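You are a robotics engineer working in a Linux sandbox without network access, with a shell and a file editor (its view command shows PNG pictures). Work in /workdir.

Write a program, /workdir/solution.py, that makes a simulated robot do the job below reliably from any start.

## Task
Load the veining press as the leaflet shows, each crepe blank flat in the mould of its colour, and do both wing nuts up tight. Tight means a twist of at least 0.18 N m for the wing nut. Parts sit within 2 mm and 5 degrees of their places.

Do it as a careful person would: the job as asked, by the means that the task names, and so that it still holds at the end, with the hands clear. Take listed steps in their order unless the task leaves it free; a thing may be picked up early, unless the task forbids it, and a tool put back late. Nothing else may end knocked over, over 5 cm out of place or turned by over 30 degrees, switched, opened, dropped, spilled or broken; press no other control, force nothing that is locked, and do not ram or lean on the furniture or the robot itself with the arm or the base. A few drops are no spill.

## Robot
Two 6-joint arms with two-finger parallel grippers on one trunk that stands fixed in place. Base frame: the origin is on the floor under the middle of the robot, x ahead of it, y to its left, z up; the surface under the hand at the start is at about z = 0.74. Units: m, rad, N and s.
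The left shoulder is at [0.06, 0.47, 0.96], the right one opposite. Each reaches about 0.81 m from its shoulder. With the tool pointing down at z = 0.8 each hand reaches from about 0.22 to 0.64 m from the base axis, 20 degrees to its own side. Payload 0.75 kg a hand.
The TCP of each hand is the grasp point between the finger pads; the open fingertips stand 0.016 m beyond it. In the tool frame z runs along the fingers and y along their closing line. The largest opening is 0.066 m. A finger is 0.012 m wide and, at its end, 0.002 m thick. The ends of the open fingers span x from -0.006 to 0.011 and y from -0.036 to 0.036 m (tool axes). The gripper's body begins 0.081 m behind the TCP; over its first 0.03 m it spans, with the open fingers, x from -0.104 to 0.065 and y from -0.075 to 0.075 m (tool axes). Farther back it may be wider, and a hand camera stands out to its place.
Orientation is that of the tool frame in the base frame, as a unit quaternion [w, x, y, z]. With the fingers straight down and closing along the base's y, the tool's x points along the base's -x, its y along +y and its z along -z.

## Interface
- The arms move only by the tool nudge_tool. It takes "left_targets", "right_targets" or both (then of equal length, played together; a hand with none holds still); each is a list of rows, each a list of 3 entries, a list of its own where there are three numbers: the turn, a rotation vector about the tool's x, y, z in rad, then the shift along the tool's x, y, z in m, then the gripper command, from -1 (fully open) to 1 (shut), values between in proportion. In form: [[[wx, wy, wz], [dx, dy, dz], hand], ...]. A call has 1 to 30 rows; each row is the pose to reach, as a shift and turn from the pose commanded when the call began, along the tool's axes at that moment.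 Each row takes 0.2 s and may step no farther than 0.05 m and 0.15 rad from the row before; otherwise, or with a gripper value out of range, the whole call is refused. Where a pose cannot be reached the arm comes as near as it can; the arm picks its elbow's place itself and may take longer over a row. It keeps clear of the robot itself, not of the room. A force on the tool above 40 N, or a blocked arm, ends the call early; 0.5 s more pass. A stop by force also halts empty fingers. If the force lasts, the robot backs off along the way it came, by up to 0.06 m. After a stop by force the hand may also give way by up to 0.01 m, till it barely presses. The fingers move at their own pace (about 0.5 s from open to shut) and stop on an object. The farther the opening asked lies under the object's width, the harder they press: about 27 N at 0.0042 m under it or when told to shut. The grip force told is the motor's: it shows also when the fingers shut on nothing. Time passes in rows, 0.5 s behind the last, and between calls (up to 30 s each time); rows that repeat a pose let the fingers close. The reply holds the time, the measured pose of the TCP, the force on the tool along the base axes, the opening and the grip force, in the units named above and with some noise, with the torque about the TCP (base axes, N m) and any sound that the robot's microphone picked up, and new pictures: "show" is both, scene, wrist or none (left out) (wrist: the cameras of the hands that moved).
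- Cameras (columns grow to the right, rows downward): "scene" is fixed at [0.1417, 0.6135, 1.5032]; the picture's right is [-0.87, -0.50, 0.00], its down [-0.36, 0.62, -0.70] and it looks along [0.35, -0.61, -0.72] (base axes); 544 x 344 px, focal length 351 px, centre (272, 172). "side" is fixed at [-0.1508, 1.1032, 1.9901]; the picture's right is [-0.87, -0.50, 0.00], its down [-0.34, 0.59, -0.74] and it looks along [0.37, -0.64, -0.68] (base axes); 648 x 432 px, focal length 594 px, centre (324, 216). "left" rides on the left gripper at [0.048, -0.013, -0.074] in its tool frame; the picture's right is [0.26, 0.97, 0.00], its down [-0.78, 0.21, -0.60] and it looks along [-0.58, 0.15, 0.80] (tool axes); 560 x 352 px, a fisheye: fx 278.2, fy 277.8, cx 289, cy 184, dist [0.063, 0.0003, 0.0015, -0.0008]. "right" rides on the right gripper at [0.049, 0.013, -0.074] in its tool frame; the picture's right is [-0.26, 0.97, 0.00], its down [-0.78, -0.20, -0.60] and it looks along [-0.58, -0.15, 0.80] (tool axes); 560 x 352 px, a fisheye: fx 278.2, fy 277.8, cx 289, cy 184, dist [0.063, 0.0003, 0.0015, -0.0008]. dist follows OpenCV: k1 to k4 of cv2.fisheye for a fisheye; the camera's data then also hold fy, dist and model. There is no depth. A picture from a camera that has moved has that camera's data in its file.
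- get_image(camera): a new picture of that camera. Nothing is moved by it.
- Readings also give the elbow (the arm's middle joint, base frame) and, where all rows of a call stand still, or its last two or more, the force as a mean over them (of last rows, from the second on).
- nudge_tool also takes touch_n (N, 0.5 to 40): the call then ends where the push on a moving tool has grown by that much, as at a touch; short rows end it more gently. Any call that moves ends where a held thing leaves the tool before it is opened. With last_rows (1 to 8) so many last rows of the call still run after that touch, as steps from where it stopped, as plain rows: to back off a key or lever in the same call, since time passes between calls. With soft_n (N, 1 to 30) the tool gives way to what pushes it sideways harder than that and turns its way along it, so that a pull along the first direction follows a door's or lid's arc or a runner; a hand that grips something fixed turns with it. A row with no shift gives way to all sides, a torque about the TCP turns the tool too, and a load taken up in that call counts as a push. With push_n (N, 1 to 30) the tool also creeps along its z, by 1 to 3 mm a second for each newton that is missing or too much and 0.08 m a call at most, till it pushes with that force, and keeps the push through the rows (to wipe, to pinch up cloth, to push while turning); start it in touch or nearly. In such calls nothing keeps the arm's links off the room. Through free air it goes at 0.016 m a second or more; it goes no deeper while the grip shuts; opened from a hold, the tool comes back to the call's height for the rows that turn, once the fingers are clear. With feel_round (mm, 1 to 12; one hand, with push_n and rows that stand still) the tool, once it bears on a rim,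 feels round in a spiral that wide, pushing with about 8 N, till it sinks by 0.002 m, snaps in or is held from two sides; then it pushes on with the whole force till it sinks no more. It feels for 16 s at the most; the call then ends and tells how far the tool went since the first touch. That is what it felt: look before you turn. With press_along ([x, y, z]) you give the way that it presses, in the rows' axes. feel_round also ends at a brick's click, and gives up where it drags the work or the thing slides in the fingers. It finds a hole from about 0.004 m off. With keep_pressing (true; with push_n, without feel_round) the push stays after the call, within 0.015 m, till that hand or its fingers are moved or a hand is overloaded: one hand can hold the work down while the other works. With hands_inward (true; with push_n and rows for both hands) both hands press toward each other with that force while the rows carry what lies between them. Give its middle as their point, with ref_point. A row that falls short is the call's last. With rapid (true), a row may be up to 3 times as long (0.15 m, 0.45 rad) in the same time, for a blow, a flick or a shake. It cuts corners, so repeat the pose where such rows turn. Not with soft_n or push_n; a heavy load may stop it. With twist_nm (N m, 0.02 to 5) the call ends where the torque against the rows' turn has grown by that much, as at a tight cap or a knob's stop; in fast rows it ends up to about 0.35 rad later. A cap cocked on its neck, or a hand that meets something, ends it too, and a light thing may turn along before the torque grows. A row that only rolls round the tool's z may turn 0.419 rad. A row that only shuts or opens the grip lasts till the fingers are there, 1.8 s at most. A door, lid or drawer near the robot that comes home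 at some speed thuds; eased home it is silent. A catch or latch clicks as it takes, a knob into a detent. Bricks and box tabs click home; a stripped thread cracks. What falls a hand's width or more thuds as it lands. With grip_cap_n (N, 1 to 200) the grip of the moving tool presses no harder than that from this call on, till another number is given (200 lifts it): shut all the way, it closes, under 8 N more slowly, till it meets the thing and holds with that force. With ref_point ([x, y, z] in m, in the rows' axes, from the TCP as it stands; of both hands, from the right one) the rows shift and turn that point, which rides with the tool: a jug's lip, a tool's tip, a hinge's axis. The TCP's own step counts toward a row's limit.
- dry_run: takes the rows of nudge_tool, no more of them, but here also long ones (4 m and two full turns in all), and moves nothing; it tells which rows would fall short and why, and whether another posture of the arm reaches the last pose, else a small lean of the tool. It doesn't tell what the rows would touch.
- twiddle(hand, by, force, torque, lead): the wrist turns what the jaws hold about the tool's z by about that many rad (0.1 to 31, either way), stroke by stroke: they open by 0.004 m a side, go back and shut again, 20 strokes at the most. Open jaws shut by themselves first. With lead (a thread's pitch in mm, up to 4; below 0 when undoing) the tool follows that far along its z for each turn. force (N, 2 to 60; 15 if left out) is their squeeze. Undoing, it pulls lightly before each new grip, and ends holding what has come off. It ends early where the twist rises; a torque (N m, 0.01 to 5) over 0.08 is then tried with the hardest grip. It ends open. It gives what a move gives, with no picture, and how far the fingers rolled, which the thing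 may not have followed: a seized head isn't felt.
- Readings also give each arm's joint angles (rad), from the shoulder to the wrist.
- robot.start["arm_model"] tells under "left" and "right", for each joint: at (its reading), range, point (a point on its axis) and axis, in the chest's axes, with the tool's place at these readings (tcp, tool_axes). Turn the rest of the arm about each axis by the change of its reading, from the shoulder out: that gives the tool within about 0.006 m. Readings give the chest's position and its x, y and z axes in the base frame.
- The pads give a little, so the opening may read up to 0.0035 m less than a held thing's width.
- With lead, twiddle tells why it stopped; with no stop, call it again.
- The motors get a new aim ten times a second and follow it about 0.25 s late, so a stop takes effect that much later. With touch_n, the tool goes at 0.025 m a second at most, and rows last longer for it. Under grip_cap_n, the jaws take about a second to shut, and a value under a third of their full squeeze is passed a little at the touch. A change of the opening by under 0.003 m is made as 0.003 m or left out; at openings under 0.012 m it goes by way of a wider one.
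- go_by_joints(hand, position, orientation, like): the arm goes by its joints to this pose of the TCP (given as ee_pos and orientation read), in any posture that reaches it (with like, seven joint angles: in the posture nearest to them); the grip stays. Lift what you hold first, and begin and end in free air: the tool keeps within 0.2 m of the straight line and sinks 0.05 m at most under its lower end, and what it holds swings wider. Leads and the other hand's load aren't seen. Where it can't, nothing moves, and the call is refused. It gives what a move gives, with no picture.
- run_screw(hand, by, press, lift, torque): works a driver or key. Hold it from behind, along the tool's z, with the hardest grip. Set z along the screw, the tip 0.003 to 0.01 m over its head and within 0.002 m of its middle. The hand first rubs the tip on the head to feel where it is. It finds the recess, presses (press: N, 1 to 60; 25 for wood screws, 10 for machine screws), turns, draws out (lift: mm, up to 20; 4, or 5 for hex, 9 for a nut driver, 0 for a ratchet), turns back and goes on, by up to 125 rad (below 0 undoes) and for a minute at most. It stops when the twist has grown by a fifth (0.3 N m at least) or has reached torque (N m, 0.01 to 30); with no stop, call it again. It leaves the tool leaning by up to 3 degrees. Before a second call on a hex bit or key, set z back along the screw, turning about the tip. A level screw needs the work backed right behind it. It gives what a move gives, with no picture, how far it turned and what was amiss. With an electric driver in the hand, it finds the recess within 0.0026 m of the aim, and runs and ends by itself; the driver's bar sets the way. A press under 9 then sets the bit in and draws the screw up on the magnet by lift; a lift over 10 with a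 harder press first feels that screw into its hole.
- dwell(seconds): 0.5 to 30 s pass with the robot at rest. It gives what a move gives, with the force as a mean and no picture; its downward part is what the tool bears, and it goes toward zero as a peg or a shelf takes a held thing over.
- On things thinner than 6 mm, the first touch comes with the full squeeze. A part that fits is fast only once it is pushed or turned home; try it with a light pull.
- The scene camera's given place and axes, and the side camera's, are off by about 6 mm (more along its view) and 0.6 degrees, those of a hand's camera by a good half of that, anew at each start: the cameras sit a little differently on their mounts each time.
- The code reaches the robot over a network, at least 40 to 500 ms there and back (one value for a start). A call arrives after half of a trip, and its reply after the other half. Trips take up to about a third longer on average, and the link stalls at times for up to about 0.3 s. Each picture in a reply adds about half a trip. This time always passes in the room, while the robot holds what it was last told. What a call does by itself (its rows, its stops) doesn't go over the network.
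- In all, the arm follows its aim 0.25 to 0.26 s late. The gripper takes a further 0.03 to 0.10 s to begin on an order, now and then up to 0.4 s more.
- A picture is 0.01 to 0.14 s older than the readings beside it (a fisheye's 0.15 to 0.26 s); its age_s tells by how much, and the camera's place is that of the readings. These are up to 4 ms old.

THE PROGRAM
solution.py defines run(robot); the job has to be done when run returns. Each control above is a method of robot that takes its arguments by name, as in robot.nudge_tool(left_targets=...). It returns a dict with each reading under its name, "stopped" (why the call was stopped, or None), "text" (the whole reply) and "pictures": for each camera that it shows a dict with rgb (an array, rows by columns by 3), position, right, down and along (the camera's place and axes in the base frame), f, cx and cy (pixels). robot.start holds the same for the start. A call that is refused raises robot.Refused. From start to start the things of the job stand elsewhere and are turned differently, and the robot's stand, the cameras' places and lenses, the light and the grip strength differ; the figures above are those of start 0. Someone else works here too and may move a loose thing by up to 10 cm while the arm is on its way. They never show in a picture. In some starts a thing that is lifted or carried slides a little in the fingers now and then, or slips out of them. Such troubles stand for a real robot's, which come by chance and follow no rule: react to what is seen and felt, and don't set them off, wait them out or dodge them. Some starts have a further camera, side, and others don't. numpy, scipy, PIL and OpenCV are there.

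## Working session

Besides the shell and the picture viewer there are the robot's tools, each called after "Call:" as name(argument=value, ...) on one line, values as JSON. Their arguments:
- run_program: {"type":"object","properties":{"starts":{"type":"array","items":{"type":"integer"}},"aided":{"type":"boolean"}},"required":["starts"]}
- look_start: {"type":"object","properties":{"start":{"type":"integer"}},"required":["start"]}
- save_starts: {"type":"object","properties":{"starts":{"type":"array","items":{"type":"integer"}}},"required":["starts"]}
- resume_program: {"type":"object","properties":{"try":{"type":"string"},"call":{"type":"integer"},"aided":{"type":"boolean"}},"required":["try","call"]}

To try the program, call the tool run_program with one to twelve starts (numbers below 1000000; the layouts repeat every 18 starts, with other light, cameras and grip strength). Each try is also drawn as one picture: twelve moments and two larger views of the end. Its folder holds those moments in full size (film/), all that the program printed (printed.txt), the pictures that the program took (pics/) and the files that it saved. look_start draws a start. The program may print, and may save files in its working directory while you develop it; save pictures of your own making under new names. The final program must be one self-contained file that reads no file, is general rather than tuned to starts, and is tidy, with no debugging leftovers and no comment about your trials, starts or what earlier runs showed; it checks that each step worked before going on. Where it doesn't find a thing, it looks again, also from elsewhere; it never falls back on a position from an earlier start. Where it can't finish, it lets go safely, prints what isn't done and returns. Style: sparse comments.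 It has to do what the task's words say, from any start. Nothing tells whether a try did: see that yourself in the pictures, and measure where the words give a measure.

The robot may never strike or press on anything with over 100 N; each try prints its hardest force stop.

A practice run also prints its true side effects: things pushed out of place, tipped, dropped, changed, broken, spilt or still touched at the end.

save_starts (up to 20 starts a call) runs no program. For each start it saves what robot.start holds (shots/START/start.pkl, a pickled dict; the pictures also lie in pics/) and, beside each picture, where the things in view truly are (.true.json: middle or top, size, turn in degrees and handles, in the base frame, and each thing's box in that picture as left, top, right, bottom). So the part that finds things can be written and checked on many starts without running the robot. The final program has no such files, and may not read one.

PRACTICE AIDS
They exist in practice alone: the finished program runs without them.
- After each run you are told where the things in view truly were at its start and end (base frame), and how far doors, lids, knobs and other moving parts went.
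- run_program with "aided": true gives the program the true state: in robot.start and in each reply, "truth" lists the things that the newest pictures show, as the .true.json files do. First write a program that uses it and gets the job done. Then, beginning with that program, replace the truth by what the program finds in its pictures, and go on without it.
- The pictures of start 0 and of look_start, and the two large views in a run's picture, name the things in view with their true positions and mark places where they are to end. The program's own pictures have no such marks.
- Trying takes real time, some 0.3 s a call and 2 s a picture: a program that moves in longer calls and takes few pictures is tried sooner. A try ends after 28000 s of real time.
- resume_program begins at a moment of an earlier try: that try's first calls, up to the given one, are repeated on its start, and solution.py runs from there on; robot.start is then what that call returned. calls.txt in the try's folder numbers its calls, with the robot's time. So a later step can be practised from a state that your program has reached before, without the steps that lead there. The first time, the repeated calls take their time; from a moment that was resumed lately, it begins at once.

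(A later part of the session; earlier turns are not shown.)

```bash
cd /workdir && cat src/p4_nut.py src/p5_bench.py
```

```text
# ---------------------------------------------------------------- wing nuts

HUB_RADIUS, HUB_HEIGHT, BORE_RADIUS, WING_THICKNESS = 0.008, 0.012, 0.004, 0.003
WING = np.array([[7, 3.2], [14.3, 6.3], [19.4, 14.7], [18.4, 21], [12.4, 21], [7, 11.3]]) * 1e-3


class Prism:
    """A convex outline drawn out from one height to another, placed by a pose."""

    def __init__(self, outline, low, high, pose):
        sides = unit(np.roll(outline, -1, 0) - outline)
        normals = np.r_[np.c_[sides[:, 1], -sides[:, 0], 0 * sides[:, 0]], [-Z, Z]]
        count = len(outline)
        self.limits = np.r_[(normals[:count, :2] * outline).sum(1), -low, high]
        edges, faces = [], []
        for k in range(count):
            for start, end, pair in ((np.r_[outline[k - 1], low], np.r_[outline[k], low], ((k - 1) % count, count)),
                                     (np.r_[outline[k - 1], high], np.r_[outline[k], high], ((k - 1) % count, count + 1)),
                                     (np.r_[outline[k], low], np.r_[outline[k], high], ((k - 1) % count, k))):
                steps = max(int(np.linalg.norm(end - start) / 0.001), 1)
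                for part in (np.arange(steps) + 0.5) / steps:
                    edges.append(np.r_[apply(pose, start + part * (end - start)), pose[:3, :3] @ unit(end - start)])
                    faces.append(pair)
        self.edges, self.faces = np.array(edges), np.array(faces)
        self.normals = normals @ pose[:3, :3].T
        self.limits += self.normals @ pose[:3, 3]

    def silhouette(self, eye):
        facing = self.normals @ eye > self.limits
        return self.edges[facing[self.faces[:, 0]] != facing[self.faces[:, 1]]]

    def crossed(self, eye, points):
        """How far along the lines of sight they enter the prism, as a share of the way to the points; inf if not."""
        rates = (points - eye) @ self.normals.T + 1e-12
        shares = (self.limits + 0.0002 - self.normals @ eye) / rates
        enter, leave = np.where(rates < 0, shares, -np.inf).max(1), np.where(rates > 0, shares, np.inf).min(1)
        return np.where(enter < leave, enter, np.inf)


class Nut:
    """A wing nut. Its frame lies in the middle of its seat, with x along the wings."""
    name, colour, period = "wing nut", "brass", np.pi
    length, width, height = 0.039, 2 * HUB_RADIUS, 0.021
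    holes, middle = np.zeros((1, 3)), np.array([0, 0, 0.009])

    def __init__(self):
        wings = [flat(0, 0, 0, yaw) @ frame(axes=turn(np.pi / 2 * X)) for yaw in (0, np.pi)]
        self.parts = [Prism(circle(HUB_RADIUS, count=32), 0, HUB_HEIGHT, np.eye(4))]
        self.parts += [Prism(WING, -WING_THICKNESS / 2, WING_THICKNESS / 2, pose) for pose in wings]
        self.lumps = [part.edges[:, :3] for part in self.parts]
        self.hull = np.vstack([lump[::4] for lump in self.lumps])
        inner = [apply(pose, np.c_[WING.mean(0) + share * (WING - WING.mean(0)), np.zeros(6)]) for pose in wings for share in (0.4, 0.8)]
        self.face = np.vstack(inner + [np.c_[circle(0.0068, count=8), np.full(8, z)] for z in (0.001, HUB_HEIGHT - 0.001)])

    def edges(self, eye):
        """The outline as seen from a point, and the rim of the bore."""
        found = []
        for part in self.parts:
            edges = part.silhouette(eye)
            free = np.all([np.isinf(other.crossed(eye, edges[:, :3])) for other in self.parts if other is not part], 0)
            found.append(edges[free])
        if abs(unit(eye - self.middle)[2]) > 0.4:
            bore = rim(circle(BORE_RADIUS), HUB_HEIGHT * (eye[2] > 0))
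            found.append(bore[np.all([wing.crossed(eye, bore[:, :3]) > 1 for wing in self.parts[1:]], 0)])
        return np.vstack(found)


NUTS = [Nut() for _ in STUDS]
NUT, NUT_HEIGHTS = NUTS[0], (TABLE + 0.009, BOARD_TOP + 0.009)


def brassiness(view):
    return np.maximum(view.likeness("brass"), view.likeness("gleam") * (view.tones[..., 2] > 0.05))


def off_brass(view):
    """For each pixel, how far it is from any that may show brass."""
    possible = (brassiness(view) > 0.3) | (view.clear < 0.5) | view.glaring
    return cv2.distanceTransform((~possible).astype(np.uint8), cv2.DIST_L2, 3)


def brass_spots(views, heights):
    """Points where the views agree on a patch of brass of a nut's size, the most certain first."""
    rays = []
    for view in views:
        mask = ((brassiness(view) > 0.6) & (view.clear > 0.5)).astype(np.uint8)
        mask = cv2.morphologyEx(mask, cv2.MORPH_OPEN, np.ones((3, 3), np.uint8))
        _, _, stats, centres = cv2.connectedComponentsWithStats(cv2.morphologyEx(mask, cv2.MORPH_CLOSE, np.ones((7, 7), np.uint8)))
        for centre, area in zip(centres[1:], stats[1:, 4]):
            eye, sight = view.place()[:3, 3], view.sight(centre)
            if sight[2] < -0.3 and 4e-5 < area * ((eye[2] - BOARD_TOP) / sight[2] / view.focal[0]) ** 2 < 2e-3:
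                rays.append((eye, sight))
    spots = []
    while rays:
        eyes, sights = np.array(rays).transpose(1, 0, 2)
        points = np.vstack([eyes + sights * ((z - eyes[:, 2]) / sights[:, 2])[:, None] for z in heights])
        gaps = np.linalg.norm(np.cross(points[:, None] - eyes, sights), axis=2)
        best = np.argmax(np.maximum(0.015 - gaps, 0).sum(1))
        near = gaps[best] < 0.015
        across = np.eye(3) - sights[near, :, None] * sights[near, None]
        spot = np.linalg.solve(across.sum(0) + 0.05 * np.eye(3), np.einsum("kij,kj->i", across, eyes[near]) + 0.05 * points[best])
        if near.sum() > max(0.5 * sum(view.sees(spot) for view in views), min(len(views) - 1, 1)) and spot[0] < 0.75:
            spots.append(spot)
        rays = [ray for ray, gap in zip(rays, gaps[best]) if gap > 0.022]
    return spots


def nut_pose(views, spot):
    """The pose of the nut that several views show about at a point; None if there is none."""
    maps, eyes = [off_brass(view) for view in views], [inverse(view.place()) for view in views]

    def strays(points):
        return np.concatenate([sample(m, v.pixels(apply(e, points))) for m, v, e in zip(maps, views, eyes)], -1)

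    sight = sum(unit(view.place()[:3, 3] - spot) for view in views)
    axes, centring = Rotation.random(1500, random_state=0).as_matrix(), frame(-NUT.middle)
    best = (0.55, None)
    for height in sorted((*NUT_HEIGHTS, spot[2]), key=lambda z: abs(z - spot[2])):
        middle = spot + sight * (height - spot[2]) / sight[2]
        misfit = (np.minimum(strays(middle + (NUT.face - NUT.middle) @ axes.transpose(0, 2, 1)), 10) ** 2).mean(1)
        for k in np.argsort(misfit)[:10]:
            guess = frame(middle, axes[k])
            change = least_squares(lambda x: strays(apply(guess @ twist(x) @ centring, NUT.hull)), np.zeros(6), np.repeat([0.005, 0.4], 3), 2, 8)
            pose, matched, seen = fit(NUT, guess @ twist(change) @ centring, views, TUMBLED, (5, 3, 2, 1.5, 1.5))
            if matched > best[0] and seen > 0.5:
                best = matched, pose
        if best[0] > 0.8:
            break
    return best[1]

# ---------------------------------------------------------------- getting about

def hand_points(opening):
    """Points on the outside of the hand, in the tool frame."""
    points = [(x, side * (opening / 2 + y), FINGERTIP - back)
              for back in np.r_[0:0.03:0.005, 0.03:0.1:0.012] for side in (1, -1)
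              for x in np.linspace(-0.006 - 0.1 * back, 0.006 + 0.2 * back, 3) for y in (0, 0.002 + 0.41 * back)]
    body = np.mgrid[-0.104:0.065:13j, -0.075:0.075:11j, -0.081:-0.081:1j].reshape(3, -1).T
    sides = [rim(rectangle(0.169, 0.15) - [0.0195, 0], z, 0.025)[:, :3] for z in (-0.11, -0.14)]
    camera = [(0.048 + 0.78 * up, y, -0.074 + 0.6 * up) for up in (-0.016, 0, 0.016) for y in np.linspace(-0.03, 0.03, 7)]
    return np.vstack([points, body, camera, *sides])


def block(pose, length, width, height):
    return inverse(pose), np.array([length / 2, width / 2, height])


def block_of(shape, pose):
    level = flat(*pose[:3, 3], yaw_of(pose))
    points = apply(inverse(level) @ pose, shape.hull)
    low, high = points.min(0), points.max(0)
    return block(level @ frame((low + high) * [0.5, 0.5, 0]), *(high - low)[:2], high[2])


FIXTURES = [block(flat(0, 0, TABLE, 0), 0.37, 2.0, 0.105)] + [block(flat(0.06, y, TABLE, 0), 0.2, 0.2, 0.3) for y in (0.47, -0.47)]
LEAFLET_FOOT, LEAFLET_NORMAL = np.array([0.74, 0, TABLE]), unit(np.array([-0.81, 0, 0.58]))


def clearance(points, blocks, table=True):
    """The least distance from some blocks, the leaflet and the table."""
    least = min((points[:, 2] - TABLE).min() if table else 1, ((points - LEAFLET_FOOT) @ LEAFLET_NORMAL).min())
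    for to_block, size in blocks:
        local = apply(to_block, points)
        local[:, :2] = abs(local[:, :2])
        beyond = local - size
        least = min(least, (np.linalg.norm(np.maximum(beyond, 0), axis=1) + np.minimum(beyond.max(1), 0)).min())
    return least


class Bench:
    """The two arms and what is known about the things on the table."""

    def __init__(self, robot):
        self.left, self.right = Arm(robot, "left"), Arm(robot, "right")
        self.parked = set()
        self.press = self.board = self.rack = None
        self.loose = {}
        self.stack, self.top, self.bare, self.washered = BASE, None, [0, 1], False
        self.random = np.random.default_rng(0)

    def blocks(self, without=None):
        blocks = list(FIXTURES)
        if self.press is not None and without is not PRESS:
            blocks += [block(self.press, 0.2, 0.09, BASE), block(self.press, 0.176, 0.052, self.stack)]
            blocks += [block(self.press @ frame(stud), 0.012, 0.012, STUD_HEIGHT) for stud in STUDS]
        if self.board is not None and without is not BOARD:
            blocks.append(block(self.board, BOARD.length, BOARD.width, BOARD.height))
            blocks += [block(self.board @ frame((x, y, 0)), *size) for x, y, *size in BOARD_FITTINGS]
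        if self.rack is not None:
            blocks += [block(self.rack @ frame((x, y, 0)), *size) for x, y, *size in RACK_PARTS]
        return blocks + [block_of(shape, pose) for shape, pose in self.loose.items() if shape is not without]

    def outside(self, arm):
        points = hand_points(max(arm.opening, arm.width))
        return points if arm.held is None else np.vstack([points, apply(arm.held[1], arm.held[0].hull)])

    def take_turn(self, arm):
        """Gets the other arm out of the way."""
        other = self.left if arm is self.right else self.right
        if other not in self.parked:
            self.parked.add(other)
            self.move(other, frame((0.33, 0.41 * other.sign, 1.0), pointing(0)))
        self.parked.discard(arm)

    def travel(self, arm, pose):
        self.take_turn(arm)
        self.move(arm, pose)

    def move(self, arm, pose):
        """Goes to a pose, no higher over things than needed."""
        points, blocks, start = self.outside(arm), self.blocks(), arm.target
        margin = min(0.02, *(clearance(apply(end, points), blocks) - 0.002 for end in (start, pose)))
        for height in min(start[2, 3], pose[2, 3]) + np.arange(0, 0.26, 0.02):
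            first, second = (self.raised(arm, end, height) for end in (start, pose))
            across = list(np.linspace(arm.joints(first), arm.joints(second), 25))
            if all(clearance(apply(arm.placed(q), points), blocks) > margin for q in across):
                break
        if not arm.run_through(arm.between(start, first) + across + arm.between(second, pose)):
            arm.resync()
            raise Trouble(f"the {arm.side} arm was stopped on its way")

    @staticmethod
    def raised(arm, pose, height):
        pose = shifted(pose, max(height - pose[2, 3], 0) * Z)
        wrist = pose[:3, 3] - HAND * pose[:3, 2] - apply(arm.mount(arm.errors), arm.shoulder)
        spare = np.sqrt(max(STRETCH ** 2 - wrist[2] ** 2, 0)) / np.hypot(*wrist[:2])
        return shifted(pose, min(spare - 1, 0) * wrist * [1, 1, 0])

    # ------------------------------------------------------------ looking

    def viewpoints(self, arm, points, distances, lean=0.3, count=60):
        """Random poses from which the hand camera has the points in sight, the best first."""
        if arm.view is None:
            self.snap(arm)
        middle, blocks, outside = points.mean(0), self.blocks(), self.outside(arm)
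        radial = np.arctan2(*(middle - arm.shoulder)[1::-1])
        camera, found = arm.seat @ twist(arm.errors[CAMERA]), []
        for _ in range(40 * count):
            yaw, pitch, slope, ahead, aside = self.random.uniform(-1, 1, 5)
            axes = pointing(radial + 2.2 * yaw, lean * pitch, lean * slope)
            wide = 0.25 if arm.held is None else 0.9
            sight = unit(np.array([-0.35 - 0.35 * ahead, wide * aside + 0.08 * arm.sign, 1]))
            pose = frame(middle - axes @ (camera[:3, 3] + self.random.uniform(*distances) * sight), axes)
            if not arm.reaches(pose, 0.04):
                continue
            share = np.mean(sample(arm.view.clear, arm.view.pixels(apply(inverse(pose @ camera), points))) > 0.99)
            hand = apply(pose, outside)
            if share > 0.6 and hand[:, 2].min() > TABLE + 0.055 and clearance(hand, blocks) > 0.02:
                found.append((share, pose))
                if len(found) == count:
                    break
        return sorted(found, key=lambda item: -item[0])

    def peer(self, arm, pose):
        self.travel(arm, pose)
        return self.snap(arm)

    @staticmethod
    def snap(arm, closely=False):
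        """Takes a picture, and from it how a held thing sits in the fingers."""
        view = arm.look()
        if arm.held is not None:
            shape, seat = arm.held
            pose = held_pose(shape, view, seat) if arm.opening > arm.pinched - 0.004 else None
            if pose is not None:
                arm.held = shape, inverse(view.hand()) @ pose
            elif closely or arm.opening < arm.pinched - 0.004:
                raise Trouble(f"the {shape.name} is not in the fingers as it was")
            for part in shape.lumps:
                view.paint(apply(view.hand() @ arm.held[1], part), 0)
        return view

    def views_of(self, arm, points, distances, count=2):
        """Pictures of some points from different sides, with little travel."""
        middle, views = points.mean(0), []
        for lean in (0.3, 0.6, 0.9):
            options = self.viewpoints(arm, points, distances, lean)
            if len(options) > 15:
                break
        for _ in range(count if options else 0):
            def merit(option):
                share, pose = option
                sight = unit((pose @ arm.seat)[:3, 3] - middle)
                apart_by = min([np.linalg.norm(sight - unit(v.place()[:3, 3] - middle)) for v in views] + [0.7])
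                return 2 * share + 1.5 * apart_by + 0.5 * sight[2] - 0.1 * abs(arm.joints(pose) - arm.goal).max()
            views.append(self.peer(arm, max(options, key=merit)[1]))
        return views

    def measure(self, arm, shape, pose, spread=FREE, count=2):
        """The pose of a thing, from near by; None if it isn't about there."""
        if shape in NUTS:
            return self.measure_nut(arm, apply(pose, NUT.middle))
        size = max(shape.length, shape.width)
        points = apply(pose, shape.edges(np.ones(3))[::5, :3])
        views = self.views_of(arm, points, (0.12 + 0.3 * size, 0.15 + 0.6 * size), count)
        best = (0.5, None)
        for view in views:
            for guess in detect(shape, view, pose[:3, 3], 0.03, spread)[:2]:
                result, matched, _ = fit(shape, like(guess, pose, shape), views, spread, (6, 3, 2, 1.5))
                if matched > best[0]:
                    best = matched, result
        return best[1]

    def measure_nut(self, arm, middle):
        views = self.views_of(arm, middle + np.c_[circle(0.025, count=12), np.zeros(12)], (0.12, 0.17), 3)
        for spot in sorted(brass_spots(views, [middle[2]]), key=lambda spot: np.linalg.norm(spot - middle)):
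            pose = nut_pose(views, spot) if np.linalg.norm(spot - middle) < 0.035 else None
            if pose is not None:
                return pose
        return None

    def survey(self, arm, near):
        """Yields pictures of a place, then of all the table that the arm can see."""
        spots = [near[:2], near[:2]] + [(x, y * arm.sign) for x, y in ((0.55, 0.3), (0.58, 0.05), (0.35, 0.0), (0.33, 0.3), (0.55, 0.48))] * 2
        for x, y in spots:
            patch = np.c_[circle(0.1, count=12) + [x, y], np.full(12, BOARD_TOP)]
            yield from self.views_of(arm, patch, (0.27, 0.36), 1)

    def find(self, arm, shape, near, spread=FREE):
        """Looks for a thing where it was, then farther and farther away, and measures it."""
        for view in self.survey(arm, near):
            below = view.place() @ np.r_[0, -0.05, 0.27, 1]
            for guess in detect(shape, view, np.r_[below[:2], near[2]], 0.25, spread):
                pose = self.measure(arm, shape, guess, spread)
                if pose is not None:
                    return pose
        raise Trouble(f"the {shape.name} was not found")

    def calibrate(self, arm, shapes, near, count=11):
        """Views things that lie level at a known height from many postures. Returns their poses."""
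        for view in self.survey(arm, near):
            things = [(shape, flat(*poses[0][:2, 3], near[2], yaw_of(poses[0]))) for shape in shapes
                      for poses in [detect(shape, view, near, 0.25, FREE)] if poses]
            if len(things) < len(shapes):
                continue
            points = np.vstack([apply(pose, shape.rims[::7, :3]) for shape, pose in things])
            size = np.linalg.norm(points - points.mean(0), axis=1).max()
            options = [pose for _, pose in self.viewpoints(arm, points, (0.08 + size, 0.19 + size), 0.5, 120)[:80]]
            joints = np.array([arm.joints(pose) for pose in options]) * [1, 1, 1, 1, 1, 0.5]
            chosen = [0]
            while len(chosen) < count:
                chosen.append(np.argmax(np.linalg.norm(joints[:, None] - joints[chosen], axis=2).min(1)))
            views = [self.peer(arm, options[k]) for k in sorted(chosen, key=lambda k: joints[k, 5])]
            poses = calibrate(arm, views, things)
            if poses is not None:
                return poses
        raise Trouble(f"the {arm.side} camera could not be calibrated")
```

```bash
cd /workdir && cat src/p6_handling.py src/p7_nuts.py src/p8_job.py
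```

```text
# ---------------------------------------------------------------- handling

WORK_SPOT = (0.31, -0.025)


def grasp_seat(yaw, pitch, slope, tip):
    """A thing's pose in the tool frame when the point between the fingertips is at tip, in the thing's frame."""
    axes = pointing(yaw, pitch, slope)
    return inverse(frame(np.asarray(tip) - FINGERTIP * axes[:, 2], axes))


def backed(pose, distance):
    return shifted(pose, -distance * pose[:3, 2])


def fingertips(opening):
    return np.array([(x, y * (opening / 2 + 0.001), FINGERTIP) for x in (-0.006, 0.006) for y in (1, -1)])


def on(shape, pose, other):
    """Whether something lies over a shape's top."""
    x, y, z = apply(inverse(pose), other[:3, 3])
    return abs(x) < shape.length / 2 and abs(y) < shape.width / 2 and z > shape.height - 0.004


class Handling(Bench):
    """Finding the press and moving things."""

    def locate_press(self, arm):
        """Measures the bare studs from near by, after a search if they aren't where they were."""
        studs = Studs(self.stack, STUDS[self.bare], self.washered)
        spread = LEVEL if len(self.bare) == 2 else LEVEL * [1, 1, 1, 1, 1, 1e-4]
        for attempt in range(4):
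            if attempt:
                top = self.top or PRESS
                height = self.stack - PLATE if self.top else 0
                found = self.find(arm, top, self.press[:3, 3] + height * Z, LEVEL)
                self.press = like(shifted(found, -height * Z), self.press, PRESS)
            points = apply(self.press, studs.edges(np.ones(3))[::4, :3])
            views = self.views_of(arm, points, (0.12, 0.2))
            pose, matched, seen = fit(studs, self.press, views, spread, (12, 8, 5, 3, 2, 1.5))
            if matched > 0.6 and seen > 0.6:
                self.press = pose
                return
        raise Trouble("the studs were not found")

    def strain(self, press):
        """How far a place of the press is from being in easy reach of both arms."""
        studs = np.linalg.norm((apply(press, STUDS) - self.right.shoulder)[:, :2], axis=1).max()
        return max(studs - 0.55, np.linalg.norm((press[:3, 3] - self.left.shoulder)[:2]) - 0.56)

    def plan_drag(self):
        """The arm, its grip on a stud and the press's way to a place near the robot, with the most room."""
        blocks, plans = self.blocks(PRESS), []
        hand = hand_points(0.03)
        for _ in range(2500):
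            arm, stud = (self.left, self.right)[self.random.integers(2)], STUDS[self.random.choice(self.bare)]
            skew, pitch, swing, dx, dy = self.random.uniform(-1, 1, 5) * [0.5, 1.0, 0.8, 0.015, 0.02]
            middle = apply(self.press, stud + max(STUD_HEIGHT - 0.025, self.stack + 0.022) * Z)
            grasp = frame(middle, pointing(np.arctan2(*(middle - arm.shoulder)[1::-1]) + skew, abs(pitch)))
            end = flat(WORK_SPOT[0] + dx, WORK_SPOT[1] + dy, TABLE, yaw_of(self.press) + swing)
            way = [blend(self.press, end, part) for part in np.linspace(0, 1, 9)]
            grasps = [pose @ inverse(self.press) @ grasp for pose in way]
            if all(arm.reaches(pose, 0.03) for pose in [shifted(grasp, 0.04 * Z), shifted(grasps[-1], 0.04 * Z)] + grasps):
                room = np.minimum([clearance(apply(pose, PRESS.hull) * [1, 1, 0] + (TABLE + 0.015) * Z, blocks) for pose in way], 0.02)
                cost = 0.5 * abs(pitch) + 0.3 * abs(swing) + 0.3 * abs(skew) + 40 * self.strain(end) - 100 * np.mean(room) - 100 * min(room)
                if all(clearance(apply(pose, hand), blocks) > 0.01 for pose in grasps):
                    plans.append((cost, (arm, inverse(self.press) @ grasp, end)))
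        if not plans:
            raise Trouble("the press can't be reached")
        return cheapest_first(plans)[0]

    def drag(self, arm, way, opening):
        """Pinches a post at the first of some poses and takes it through the others. Returns the motion made."""
        arm.grip(opening)
        self.travel(arm, self.raised(arm, way[0], way[0][2, 3] + 0.045))
        arm.line(way[0])
        arm.settle(way[0], 0.002)
        arm.grip(0)
        start = arm.pose
        if arm.opening > 0.003:
            arm.run_through([arm.joints(pose) for pose in way], 0.008)
            arm.settle(way[-1], 0.004, tries=2)
        motion = arm.pose @ inverse(start)
        arm.grip(opening)
        arm.line(self.raised(arm, arm.pose, arm.pose[2, 3] + 0.045))
        arm.grip(WIDEST)
        return motion

    def drag_press(self):
        arm, grasp, end = self.plan_drag()
        self.locate_press(arm)
        moved = self.drag(arm, [blend(self.press, end, part) @ grasp for part in np.linspace(0, 1, 30)], 0.04) @ self.press
        self.press = flat(*moved[:2, 3], TABLE, yaw_of(moved))

    def drag_board(self, shift):
        """Slides the blank board by an empty peg."""
        arm, hand, options = self.right, hand_points(0.024), []
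        for (k, peg), yaw, pitch in itertools.product(enumerate(PEGS), np.arange(-1.5, 1.6, 0.25), (0, 0.2, 0.4)):
            grasp = backed(frame(apply(self.board, peg), pointing(yaw, pitch)), FINGERTIP)
            room = clearance(apply(grasp, hand) + 0.01 * Z, self.blocks(BOARD))
            if room > 0.002 and all(arm.reaches(pose, 0.03) for pose in (grasp, shifted(grasp, shift))):
                options.append((k + pitch + 0.1 * abs(yaw) - 100 * min(room, 0.012), grasp))
        if not options:
            raise Trouble("no peg of the blank board is free")
        grasp = cheapest_first(options)[0]
        moved = self.drag(arm, [shifted(grasp, part * shift) for part in np.linspace(0, 1, 15)], 0.024)[:3, 3]
        before, self.board = self.board, shifted(self.board, shift)
        self.board = like(self.measure(arm, BOARD, self.board, LEVEL), before, BOARD)
        for shape, pose in self.loose.items():
            if on(BOARD, before, pose):
                self.loose[shape] = self.board @ inverse(before) @ pose

    def choose_seat(self, arm, shape, pose, seats, opening, goals=()):
        """The first of some grips that the arm can take, and with which it reaches one of the goals, if any."""
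        hand, blocks = hand_points(opening), self.blocks(shape)
        for seat in seats:
            grasp = pose @ inverse(seat)
            if (all(arm.reaches(p, 0.03) for p in (grasp, backed(grasp, 0.035), shifted(grasp, 0.012 * Z)))
                    and clearance(apply(grasp, hand), blocks) > 0.0005
                    and (not goals or self.placing(arm, shape, seat, goals) is not None)):
                return seat
        return None

    def release_pose(self, shape, seat, goal, floor):
        """The tool's pose that leaves a held thing at its goal, or as near over it as the fingertips can go."""
        grasp = goal @ inverse(seat)
        lowest = apply(grasp, fingertips(shape.width + 0.006))[:, 2].min()
        return shifted(grasp, max(floor + 0.0015 - lowest, 0) * Z)

    def placing(self, arm, shape, seat, goals):
        """The goal for a held thing that is the easiest to reach, from over the studs down."""
        hand, blocks, options = hand_points(shape.width + 0.006), self.blocks(), []
        for goal in goals:
            low = self.release_pose(shape, seat, goal, TABLE + self.stack)
            high = shifted(goal @ inverse(seat), (TABLE + STUD_HEIGHT + 0.012 - goal[2, 3]) * Z)
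            if arm.reaches(low, 0.03) and arm.reaches(high, 0.03) and clearance(apply(low, hand), blocks) > 0:
                options.append((abs(arm.joints(low)[5]), goal))
        return cheapest_first(options)[0] if options else None

    def pick(self, arm, shape, pose, seat, opening, force, width=None):
        """Takes a thing from a measured pose and lifts it."""
        self.take_turn(arm)
        arm.grip(opening)
        self.travel(arm, backed(pose @ inverse(seat), 0.035))
        view = self.snap(arm)
        rolling = 0.1 if tilt_of(pose) > 0.5 else 0.003
        spread = np.array([0.003, 0.003, 0.001 if shape.length > 0.1 else 1e-5, rolling, rolling, 0.03])
        now, matched, _ = fit(shape, pose, [view], spread, (8, 5, 3, 2, 1.5))
        if matched < 0.5 or (shape.colour not in SHINY and coloured(shape, now, view) < 0.5):
            raise Trouble(f"the {shape.name} is no longer where it was")
        grasp = now @ inverse(seat)
        arm.line(backed(grasp, 0.008))
        arm.settle(backed(grasp, 0.008), 0.0015)
        arm.line(grasp)
        arm.settle(grasp, 0.0012, tries=4, height=1)
        arm.grip(0, force)
        del self.loose[shape]
        arm.held, arm.pinched = (shape, inverse(arm.pose) @ now), width or np.ptp(apply(seat, shape.hull)[:, 1])
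        arm.line(self.raised(arm, arm.pose, arm.pose[2, 3] + 0.03))
        self.snap(arm, width is None)

    def thread(self, arm, place, sink):
        """Gets a held thing's holes so far over the studs, by light tries. Place is its goal in the press's frame."""
        shape = arm.held[0]
        for attempt in range(9):
            if attempt % 3 == 0:
                self.locate_press(arm)
                top = shifted(self.press @ place, (STUD_HEIGHT - place[2, 3]) * Z)
                self.travel(arm, shifted(top, 0.012 * Z) @ inverse(arm.held[1]))
                self.snap(arm, True)
            self.hover(arm, shifted(top, min(0.0003 * (attempt // 2), 0.001) * heading(2.4 * attempt) + 0.002 * Z))
            self.note(top, arm)
            arm.line(shifted(arm.pose, (top[2, 3] - sink - (arm.pose @ arm.held[1])[2, 3]) * Z), 0.003)
            self.snap(arm, True)
            self.note(top, arm)
            now = inverse(top) @ arm.pose @ arm.held[1]
            if apply(now, shape.holes)[:, 2].max() < -0.45 * sink and tilt_of(now) < 0.16:
                return
            arm.line(shifted(arm.pose, (sink + 0.008) * Z))
            self.snap(arm, True)
        raise Trouble(f"the {shape.name} would not go over the studs")

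    def hover(self, arm, goal, within=0.0004):
        """Brings a held thing to rest at a pose in free air, as exactly as the arm can."""
        pose = goal @ inverse(arm.held[1])
        arm.line(shifted(pose, 0.002 * Z))
        return arm.settle(pose, within, apply(arm.held[1], arm.held[0].holes), 12, 0.3)

    def note(self, top, arm):
        pass

    def release(self, arm, width):
        arm.grip(width)
        arm.held = None
        arm.line(self.raised(arm, backed(arm.target, 0.02), TABLE + STUD_HEIGHT + 0.03))



# ---------------------------------------------------------------- standing the nuts up and doing them up

# Pairs of points by which a nut can be pinched.
SPAN, HUB, ENDS, *SLANTS = 1e-3 * np.array([[[-19.4, 0, 14.7], [19.4, 0, 14.7]], [[0, -8, 7], [0, 8, 7]], [[0, 0, 0], [0, 0, 12]],
                                            [[-8, 0, 0], [18.4, 0, 21]], [[8, 0, 0], [-18.4, 0, 21]]])
SPARE_SPOTS = [(x, y) for y in (-0.36, -0.29, -0.43, -0.22) for x in (0.3, 0.34, 0.27)]


def jaw_gap(seat):
    """An opening that clears a nut which is to sit so in the hand."""
    return min(2 * abs(apply(seat, NUT.hull)[:, 1]).max() + 0.01, WIDEST)


def nut_seat(pose, pair, side, skew, pitch, share=0.0, depth=0.008):
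    """A grip on a nut as it lies. The fingertips go so far past the lower of the points, or down to what it lies on."""
    start, end = apply(pose, pair)
    line = side * unit(end - start)
    yaw = np.arctan2(-line[0], line[1]) + skew
    axes = pointing(yaw, pitch, share * np.arcsin(line[2]))
    tip = (start + end) / 2 + np.clip(0.012 * pitch, -0.004, 0.004) * heading(yaw)
    low = max(min(start[2], end[2]) - depth, apply(pose, NUT.hull)[:, 2].min() - 0.0005)
    tip[2] = low + 0.006 * abs(axes[2, 0]) + np.linalg.norm(end - start) / 2 * abs(axes[2, 1])
    return inverse(frame(tip - FINGERTIP * axes[:, 2], axes)) @ pose


def rough_grips(pose):
    """Grips that will do for moving a nut, the plainest first, each with the width that it pinches."""
    for skew in (0, 0.15, -0.15, 0.3, -0.3, 0.45, -0.45):
        for pair in (SPAN, HUB, ENDS, *SLANTS):
            start, end = apply(pose, pair)
            if abs(unit(end - start)[2]) < 0.65:
                for pitch in sorted(np.arange(-0.7, 0.95, 0.1), key=abs):
                    for side, share, depth in itertools.product((1, -1), (0, 0.7), (0.008, 0.003)):
                        yield nut_seat(pose, pair, side, skew, pitch, share, depth), 0.8 * np.linalg.norm((end - start)[:2])


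def left_tipped(seat):
    """How far from upright a nut so held must be left, as the hand can't lean farther over the table."""
    return np.arccos(-seat[2, 2]) - (0.85 if seat[0, 2] < 0 else 0.66)


class Fastening(Handling):
    """The wing nuts."""

    def feasible(self, arm, grasp, opening, blocks):
        if not all(arm.reaches(pose, 0.03) for pose in (grasp, backed(grasp, 0.035), shifted(grasp, 0.02 * Z))):
            return False
        points = hand_points(opening)
        return (clearance(apply(grasp, points) + 0.002 * Z, blocks) > 0.0005
                and clearance(apply(grasp, points[points[:, 2] < -0.04]), blocks) > 0.008)

    def setting_down(self, arm, nut, seat, goals, most):
        """The tool's pose that leaves a held nut at one of some goals, or tipped from it by as little as need be."""
        blocks, gap = self.blocks(nut), jaw_gap(seat)
        for tipped in np.arange(0, most, 0.05):
            for goal in goals:
                tool = goal @ inverse(seat)
                tool = turned(tool, tipped * unit(np.cross(tool[:3, 2], -Z) + 1e-9), apply(goal, NUT.middle))
                lowest = min(apply(tool @ seat, NUT.hull)[:, 2].min(), apply(tool, fingertips(gap))[:, 2].min())
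                tool = shifted(tool, (TABLE - lowest) * Z)
                if self.feasible(arm, tool, gap, blocks):
                    return tool
        return None

    def flipping_seat(self, arm, pose, blocks):
        """A slanting grip across the wings with which a lying nut can be stood up."""
        pitches = np.arange(-0.7, 0.9, 0.05) if abs(pose[2, 0]) < 0.4 else []
        seats = [(pitch, nut_seat(pose, SPAN, side, 0, pitch)) for pitch in pitches for side in (1, -1)]
        seats = cheapest_first((abs(left_tipped(s) - 0.15) + 0.1 * abs(pitch), s) for pitch, s in seats if left_tipped(s) < 0.5)
        return next((seat for seat in seats if self.feasible(arm, pose @ inverse(seat), jaw_gap(seat), blocks)), None)

    def lying_places(self, arm, spots, blocks):
        """Poses of a lying nut from which it is easily stood up, also if it lands somewhat turned."""
        options = []
        for x, y in spots[:5]:
            goals = [flat(x, y, TABLE + HUB_RADIUS, yaw) @ frame(axes=turn(1.5 * X)) for yaw in np.arange(16) * np.pi / 8]
            seats = [self.flipping_seat(arm, goal, blocks) for goal in goals]
            tipped = np.array([1 if seat is None else left_tipped(seat) for seat in seats])
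            options += zip(tipped + np.roll(tipped, 1) + np.roll(tipped, -1), goals)
        return [goal @ flat(0, 0, 0, yaw) for goal in cheapest_first(options)[:12] for yaw in (0, np.pi)]

    def shift_nut(self, arm, nut):
        """Stands a nut up on a spare spot, or lays it there so that this can be done next."""
        pose, blocks = self.loose[nut], self.blocks(nut)
        spots = [(x, y) for x, y in SPARE_SPOTS if clearance(np.array([[x, y, TABLE]]), blocks, False) > 0.045]
        goals = [flat(x, y, TABLE, yaw) for x, y in spots for yaw in np.arange(16) * np.pi / 8]
        grip = self.flipping_seat(arm, pose, blocks) if tilt_of(pose) > 0.5 else None, 0.032
        if grip[0] is None:
            grip = next((g for g in rough_grips(pose) if self.feasible(arm, pose @ inverse(g[0]), jaw_gap(g[0]), blocks)), None)
            if grip is None:
                raise Trouble("a wing nut can't be taken as it lies")
            if left_tipped(grip[0]) > 0.3:
                goals = self.lying_places(arm, spots, blocks)
        seat, width = grip
        self.pick(arm, nut, pose, seat, jaw_gap(seat), 200, width)
        tool = self.setting_down(arm, nut, arm.held[1], goals, 1.6)
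        if tool is None:
            raise Trouble("there is no room to put a wing nut down")
        self.travel(arm, shifted(tool, 0.02 * Z))
        arm.line(shifted(tool, 0.004 * Z))
        arm.settle(shifted(tool, 0.004 * Z), 0.001, tries=3, height=1)
        arm.line(tool, 0.003)
        self.loose[nut] = arm.pose @ arm.held[1]
        self.release(arm, jaw_gap(arm.held[1]))
        arm.grip(WIDEST)

# ---------------------------------------------------------------- the job

RACK_SIDE, BOARD_SIDE, MIDDLE = np.array([[0.53, 0.3, TABLE + 0.026], [0.58, -0.28, TABLE], [0.55, 0.0, TABLE]])


def plate_seats():
    return cheapest_first(
        (abs(pitch + 0.05) + 4 * abs(slope) + 12 * abs(shift) + depth, grasp_seat(yaw, pitch, slope, (shift, 0, depth * 0.003)))
        for yaw in (0, np.pi) for pitch in np.arange(-0.3, 0.31, 0.1) for slope in np.arange(-0.36, 0.37, 0.03)
        for shift in (0, 0.015, -0.015) for depth in (-1, 0, 0.7))


def blank_seats():
    return cheapest_first(
        (abs(pitch) + 3 * abs(skew) + 100 * depth,
         grasp_seat(yaw + skew, pitch, 0, (0.005 * np.sin(pitch) + 0.008 * abs(skew) * np.sign(pitch)) * heading(yaw + skew) + depth * Z))
        for yaw in (0, np.pi) for skew in np.arange(-0.5, 0.51, 0.1) for pitch in np.arange(-0.7, 0.71, 0.05) for depth in (-0.002, 0.0006))


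def washer_seats():
    return cheapest_first(
        (abs(pitch) + 0.1 * abs(yaw) + depth / 2, grasp_seat(yaw, pitch, 0, (0, 0, depth * 0.0025)))
        for yaw in np.arange(-3, 3.1, 0.25) for pitch in np.arange(-0.7, 0.71, 0.1) for depth in (-1, 0.4))


class Job(Fastening):
    def get_bearings(self):
        """Calibrates both arms on the things as they lie, and brings them into one frame."""
        left, right = self.left, self.right
        for arm in (left, right):
            arm.resync()
        self.peer(right, frame((0.36, -0.28, 1.0), pointing(0)))
        self.calibrate(right, [BOARD], BOARD_SIDE)
        self.press, = self.calibrate(right, [PRESS], MIDDLE, 7)
        self.board = like(right.groups[0][0], flat(0, 0, 0, -np.pi / 2), BOARD)
        self.peer(left, frame((0.36, 0.28, 1.0), pointing(0)))
        moulds = [PETAL_MOULD, LEAF_MOULD, COVER_MOULD]
        self.calibrate(left, moulds, RACK_SIDE)
        shift = self.press[:3, 3] - self.calibrate(left, [PRESS], self.press[:3, 3], 7)[0][:3, 3]
        left.errors[MOUNT][:3] += shift
        for group in left.groups:
            group[0] = shifted(group[0], shift)
        self.loose.update({shape: group[0] for shape, group in zip(moulds, left.groups)})
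        self.rack = flat(*(self.loose[PETAL_MOULD] + self.loose[COVER_MOULD])[:2, 3] / 2, TABLE, yaw_of(self.loose[LEAF_MOULD]))
        self.loose[PRESSURE_PLATE] = self.find(left, PRESSURE_PLATE, RACK_SIDE)
        self.loose[LEAF_BLANK] = self.board @ frame((0, 0.1, 0.026))
        self.loose[PETAL_BLANK] = self.board @ frame((0, 0.035, 0.026))

    def bring_press(self):
        self.drag_press()
        for arm in (self.right, self.left):
            self.press, = self.calibrate(arm, [PRESS], self.press[:3, 3], 7)

    def bring_board(self):
        toward = (self.right.shoulder - self.loose[LEAF_BLANK][:3, 3]) * [1, 1, 0]
        self.drag_board(unit(toward) * (np.linalg.norm(toward) - 0.585))

    def fetch(self, arm, shape, seats, opening, force, places):
        """Picks a thing up. Returns the one of its places in the press's frame that it can be brought to."""
        pose = self.measure(arm, shape, self.loose[shape])
        if pose is None:
            pose = self.find(arm, shape, self.loose[shape][:3, 3])
        self.loose[shape] = pose
        goals = [self.press @ place for place in places]
        seat = self.choose_seat(arm, shape, pose, seats, opening, goals)
        if seat is None:
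            raise Trouble(f"the {shape.name} can't be taken as it lies")
        self.pick(arm, shape, pose, seat, opening, force)
        goal = self.placing(arm, shape, arm.held[1], goals)
        if goal is None:
            raise Trouble(f"the {shape.name} can't be brought to its place as it is held")
        return inverse(self.press) @ goal

    def stack_plate(self, shape):
        arm = self.left
        place = self.fetch(arm, shape, plate_seats(), WIDEST, 200, [flat(0, 0, self.stack, yaw) for yaw in (0, np.pi)])
        self.thread(arm, place, 0.008)
        arm.line(self.release_pose(shape, arm.held[1], self.press @ place, TABLE + self.stack), 0.008)
        self.release(arm, WIDEST)
        self.stack, self.top = self.stack + PLATE, shape
        self.measure(arm, shape, self.press @ place)

    def lay_blank(self, shape):
        arm = self.right
        place = self.fetch(arm, shape, blank_seats(), 0.042, 5, [flat(0, 0, self.stack - POCKET, yaw) for yaw in (0, np.pi)])
        self.locate_press(arm)
        self.travel(arm, shifted(self.press @ place, 0.025 * Z) @ inverse(arm.held[1]))
        for height in (0.006, 0.0):
            self.snap(arm)
            low = shifted(self.release_pose(shape, arm.held[1], self.press @ place, TABLE + self.stack + 0.0005), height * Z)
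            arm.line(low)
            arm.settle(low, 0.0005 + height / 5, [arm.held[1][:3, 3]], 8, 0.4)
        self.note(self.press @ place, arm)
        self.release(arm, 0.042)
        arm.grip(WIDEST)
        self.measure(arm, shape, self.press @ place)
        self.measure(arm, self.top, self.press @ frame((0, 0, self.stack - PLATE)))

    def put_washer(self, stud):
        arm = self.right
        WASHER = WASHERS[stud]
        self.loose[WASHER] = self.board @ frame((0.06 if stud else -0.06, -0.1, 0.026))
        places = [flat(*STUDS[stud, :2], self.stack, yaw) for yaw in np.arange(0, 6.2, 0.3)]
        place = self.fetch(arm, WASHER, washer_seats(), 0.04, 200, places)
        self.thread(arm, place, 0.007)
        arm.line(self.release_pose(WASHER, arm.held[1], self.press @ place, TABLE + self.stack), 0.005)
        self.release(arm, 0.04)
        arm.grip(WIDEST)
        self.measure(arm, WASHER, self.press @ place)
        self.bare.remove(stud) if 0 else 0
```

```bash
cd /workdir && cat build.sh dev/dbg.py dev/setup.py tmp/sub.py tmp/off.py tmp/emb.py tmp/last.sh dev/e26.py; ls dev; ls . ; sed -n 1,30p tmp/t20.py
```

```text
#!/bin/sh
cd /workdir; cat src/p[1-8]*.py "$@" > solution.py; python3 -m py_compile solution.py
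import pickle as _pk, time as _tm, traceback as _tb
np.set_printoptions(precision=2,suppress=True,linewidth=200)
_F=open('dbg.txt','w');STORE=[];VIEWS=[];_T=[0.0];NC=[0]
def D(*a): print('%4.0f #%d'%(_T[0],NC[0]),*a,file=_F,flush=True)
def err(a,b): return np.r_[(a[:3,3]-b[:3,3])*1e3,np.degrees(rotvec(a@inverse(b)))]
def P6(p): return 'None' if p is None else '(%.1f %.1f %.1f yaw %.1f tilt %.1f roll %.0f)'%(*(p[:3,3]*1e3),np.degrees(yaw_of(p)),np.degrees(tilt_of(p)),np.degrees(np.arcsin(p[2,0])))
def extra(o): return [l for l in o['text'].split('\n') if not l.startswith(('left_','right_','time','chest','left joints','right joints'))]
def dump(x=None): _pk.dump(dict(store=STORE,views=VIEWS,x=x),open('log.pkl','wb'))
_read=Arm.read
def _r(self,reply):
    _read(self,reply)
    if reply is not self.robot.start: NC[0]+=1
    _T[0]=reply['time']
    if reply['stopped'] or 'out of reach' in reply['text']: D('  STOP',self.side,reply['stopped'],extra(reply))
    for side,p in (reply.get('pictures') or {}).items():
        if side==self.side: VIEWS.append(dict(n=NC[0],side=side,pic=p,errors=self.errors.copy(),seat=getattr(self,'seat',None),tones=self.table_tones,opening=self.opening))
Arm.read=_r
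def trace(cls,name,show=lambda r:P6(r) if isinstance(r,np.ndarray) else str(r)[:60]):
    f=getattr(cls,name)
    def g(self,*a,**k):
        d=' '.join(getattr(x,'name',getattr(x,'side','')) for x in a).strip()
        try: r=f(self,*a,**k)
        except Trouble as e: D(name,d,'TROUBLE',e);raise
        D(name,d,'->',show(r));return r
    setattr(cls,name,g)
def guarded(f):
    def run(robot):
        t=_tm.process_time()
        try: f(robot)
        except Exception: D(_tb.format_exc())
        D('cpu %.0f'%(_tm.process_time()-t));dump()
    return run
for n in('measure','find','drag_press'): trace(Job,n)
trace(Job,'choose_seat',lambda s:'None' if s is None else 'pos %s toolz %s tooly %s'%(inverse(s)[:3,3]*1e3,inverse(s)[:3,2],inverse(s)[:3,1]))
_cal=Bench.calibrate
def _c(self,arm,*a):
    r=_cal(self,arm,*a);D('calibrate',arm.side,[P6(p) for p in r],'typ %.2f'%arm.typical,arm.errors[:6]*1e3,arm.errors[17:20]*1e3);return r
Bench.calibrate=_c
_fit=fit
def fit(shape,pose,views,*a,**k):
    r=_fit(shape,pose,views,*a,**k)
    if VERBOSE[0] or shape.name=='studs' : D('   fit',shape.name,len(views),P6(r[0]),'m %.2f s %.2f'%r[1:],'moved',err(r[0],pose))
    return r
VERBOSE=[0]
_cb=calibrate
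def calibrate(arm,views,things):
    r=_cb(arm,views,things)
    if r is None: D('   calibrate FAILED',getattr(arm,'typical',None))
    return r
def key(s): return s.name+(str(WASHERS.index(s)) if s in WASHERS else str(NUTS.index(s)) if s in NUTS else '')
def save(J,name):
    import copy
    S={k:v for k,v in J.__dict__.items() if k not in('left','right','parked','loose','top','random')}
    S['loose']={key(k):v for k,v in J.loose.items()};S['top']=J.top and J.top.name;S['parked']=[a.side for a in J.parked]
    for a in(J.left,J.right): S[a.side]={k:v for k,v in a.__dict__.items() if k not in('robot','groups','view','reply','held')}
    _pk.dump(S,open(name+'.pkl','wb'));D('SAVED',name,'at call',NC[0])
def restore(robot,S):
    J=Job.__new__(Job);J.__dict__.update(S);J.random=np.random.default_rng(1);J.washered=S.get('washered',True)
    by={key(s):s for s in [*globals().values(),*WASHERS,*NUTS] if isinstance(s,(Shape,Nut))}
    J.loose={by[k]:v for k,v in S['loose'].items() if k in by};J.top=by.get(S['top'])
    for side in('left','right'):
        a=Arm.__new__(Arm);a.__dict__.update(S[side]);a.pinched=0;a.robot=robot;a.groups=[];a.view=a.held=None;a.reply=robot.start;setattr(J,side,a)
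    J.parked={getattr(J,s) for s in S['parked']}
    return J
_hp=held_pose
def held_pose(shape,view,seat):
    p=_hp(shape,view,seat)
    if p is None: D('   held: LOST');return p
    m=fit(shape,p,[view],IN_HAND,(1.5,))[1];e=err(inverse(view.hand())@p,seat)
    if m<0.6 or abs(e[:3]).max()>0.8 or abs(e).max()>3: D('   held',shape.name,'m %.2f'%m,'moved',e)
    return p
Job.note=lambda self,top,arm:D('   at',(apply(inverse(top)@arm.pose@arm.held[1],arm.held[0].holes if len(arm.held[0].holes) else np.zeros((1,3)))-(arm.held[0].holes if len(arm.held[0].holes) else 0)).ravel()*1e3,'open %.1f'%(arm.opening*1e3))
_pick=Handling.pick
def _p(self,arm,shape,pose,seat,*a):
    g=pose@inverse(seat);D('pick',shape.name,'at',P6(pose),'toolz',g[:3,2],'tooly',g[:3,1],'seat',seat[:3,3]*1e3,a)
    _pick(self,arm,shape,pose,seat,*a);D('   picked open %.1f'%(arm.opening*1e3),'vs plan',err(arm.held[1],seat))
Job.pick=_p
trace(Job,'setting_down',lambda s:'None' if s is None else 'pos %s toolz %s'%(s[:3,3]*1e3,s[:3,2]))
def truth(arm,name):
    return [([round(v,4) for v in t['centre']],t.get('yaw'),t.get('tilt')) for t in arm.reply.get('truth',[]) if name in t['name']]
def sub(f,pairs):
    s=open(f).read()
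    for a,b in pairs:
        assert s.count(a)==1,(f,a,s.count(a))
        s=s.replace(a,b)
    open(f,'w').write(s)
def between(f,start,end,new):
    s=open(f).read();i=s.index(start);j=s.index(end,i+1) if end else len(s)
    open(f,'w').write(s[:i]+new+s[j:])
import pickle,sys,time,glob
sys.path.insert(0,'/workdir/tmp')
from mont import mont
for f in sorted(glob.glob('/workdir/src/p[0-4]*.py')): exec(compile(open(f).read(),f,'exec'))
np.set_printoptions(precision=2,suppress=True,linewidth=200)
def err(a,b): return np.r_[(a[:3,3]-b[:3,3])*1e3,np.degrees(rotvec(a@inverse(b)))]
class R:
    def __init__(s,start): s.start=start
def draw(view,items=(),sc=1,mask=False):
    im=np.clip(view.image[...,::-1]*170,0,255).astype(np.uint8)
    if mask: im[view.clear<0.5]=(80,0,80)
    im=cv2.resize(im,None,fx=sc,fy=sc,interpolation=cv2.INTER_CUBIC)
    for shape,pose in items:
        E=shape.edges(apply(inverse(pose),view.place()[:3,3]))
        for u in view.project(apply(pose,E[:,:3])):
            x,y=np.round((u+.5)*sc-.5).astype(int)
            if 0<=x<im.shape[1] and 0<=y<im.shape[0]: im[y,x]=(0,0,255) if shape.colour not in('magenta',) else (255,255,0)
    return im
class FakeArm(Arm):
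    def __init__(s,d,errors=None):
        s.side=d['side'];s.sign=1 if s.side=='left' else -1;s.shoulder=np.array([0.06,0.47*s.sign,0.96]);s.errors=d['errors'] if errors is None else errors
        s.errors=np.pad(s.errors,(0,21-len(s.errors)))
        s.seat=d['seat'];s.table_tones=d['tones']
def load(run):
    import os
    if run=='last': run=sorted(glob.glob('/workdir/runs/*'),key=os.path.getmtime)[-1]
    return pickle.load(open(run+'/log.pkl','rb'))
def view_at(L,n,side=None,errors=None):
    d=[v for v in L['views'] if v['n']<=n and v['seat'] is not None and side in(None,v['side'])][-1]
    v=View(d['pic'],FakeArm(d,errors));v.n=d['n'];v.opening=d['opening'];return v
def views_in(L,a,b):
    ns=[v['n'] for v in L['views'] if a<=v['n']<=b and v['seat'] is not None]
    return [view_at(L,n) for n in ns if n+1 not in ns]
def crop(view,items,centre,half,sc):
    im=draw(view,items,sc);u=((view.project(np.array(centre))+.5)*sc).astype(int);h=half*sc
    im=cv2.copyMakeBorder(im,h,h,h,h,0);u=np.clip(u,0,[im.shape[1]-2*h,im.shape[0]-2*h]);return im[u[1]:u[1]+2*h,u[0]:u[0]+2*h]
import sys,base64,zlib
b=base64.b64encode(zlib.compress(open(sys.argv[1],'rb').read())).decode()
open('/workdir/dev/state.py','w').write('\nimport base64,zlib\nSTATE=_pk.loads(zlib.decompress(base64.b64decode("%s")))\n'%b)
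ls -d /workdir/runs/*| tail -${1:-1}

@guarded
def run(robot):
    J=restore(robot,STATE);arm=J.right;n=NUTS[0]
    pose=J.loose[n];J.washered=True
    seat=min((nut_seat(pose,HUB,s,0,0,0,0.004) for s in(1,-1)),key=lambda s:abs(arm.joints(pose@inverse(s))[5]))
    J.pick(arm,n,pose,seat,0.03,200)
    J.locate_press(arm)
    goals=[J.press@flat(*STUDS[0,:2],STUD_HEIGHT,yaw) for yaw in np.arange(0,6.28,0.1)]
    top=min(goals,key=lambda g:abs(arm.joints(g@inverse(arm.held[1]))[5]+2.7))
    J.travel(arm,shifted(top,0.012*Z)@inverse(arm.held[1]));J.snap(arm,True)
    def st(tag):
        J.snap(arm);now=arm.pose@arm.held[1]
        D(tag,(now[:3,3]-top[:3,3])*1e3,'yaw %.0f tilt %.1f q6 %.2f'%(np.degrees(yaw_of(now)),np.degrees(tilt_of(now)),arm.q[5]),'open %.1f'%(arm.opening*1e3),arm.reply['right_contact_force'],arm.reply['right_torque'],[t for t in truth(arm,'nut') if t[0][2]>0.8],extra(arm.reply)[:-1])
    J.hover(arm,shifted(top,0.002*Z));st('hover')
    for k in range(3):
        arm.line(shifted(arm.target,-0.003*Z),0.003);st('down')
    g0=arm.target
    for k in range(1,8):
        arm.line(shifted(turned(g0,-0.77*k*Z,top[:3,3]),-0.00015*k*Z));st('turn')
    arm.line(shifted(arm.target,0.012*Z),0.003);st('pull')
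    arm.line(shifted(arm.target,-0.008*Z),0.003);st('back')
    arm.grip(0.05);arm.held=None;arm.look();D(truth(arm,'nut'))
    arm.line(shifted(arm.target,0.04*Z));arm.look();D(truth(arm,'nut'),truth(arm,'base'))
dbg.py
e1.py
e10.py
e11.py
e12.py
e12b.py
e13.py
e14.py
e15.py
e16.py
e17.py
e18.py
e19.py
e2.py
e20.py
e21.py
e22.py
e23.py
e24.py
e25.py
e26.py
e27.py
e28.py
e3.py
e4.py
e5.py
e6.py
e7.py
e8.py
e9.py
kin.py
lib0.py
setup.py
state.py
vis0.py
__pycache__
build.sh
dev
pics
runs
shots
solution.py
src
start0
tmp
import pickle,json,glob,sys
for f in sorted(glob.glob('/workdir/src/p[0-7]*.py')): exec(compile(open(f).read(),f,'exec'))
np.set_printoptions(precision=2,suppress=True,linewidth=200)
class R:
    def __init__(s,start): s.start=start
def things(k):
    T={}
    for f in glob.glob('shots/%d/pics/*.true.json'%k):
        for t in json.load(open(f))['things']:
            T.setdefault(t['name'],{})[tuple(t['centre'])]=t
    return {k:list(v.values()) for k,v in T.items()}
if __name__=='__main__':
  for k in range(18):
    T=things(k);J=Job(R(pickle.load(open('shots/%d/start.pkl'%k,'rb'))));a=J.right
    out=[]
    for name in('wired leaf blank','wired petal blank'):
        t=T[name][0];pose=flat(*t['centre'][:2],0.766,np.radians(t['yaw']));res=[]
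        for pm in (0.6,0.8,1.0):
          for sm in (0.0,0.12):
            best=None
            for sk in np.arange(0,1.0,0.05):
                ok=any(all(a.reaches(p,0.03) for p in (g,backed(g,0.035),shifted(g,0.012*Z))) for yaw in(0,np.pi) for s in(sk,-sk) for pitch in np.arange(0,pm+.01,0.2) for sl in{sm,-sm} for g in [pose@inverse(grasp_seat(yaw+s,pitch,sl,(0,0,-0.002)))])
                if ok: best=sk;break
            res.append(best)
        out.append('%s %4d d %.3f %s'%(t['centre'][:2],t['yaw'],np.hypot(*(pose[:2,3]-a.shoulder[:2])),np.array(res,float)))
    print(k,' | '.join(out))
```

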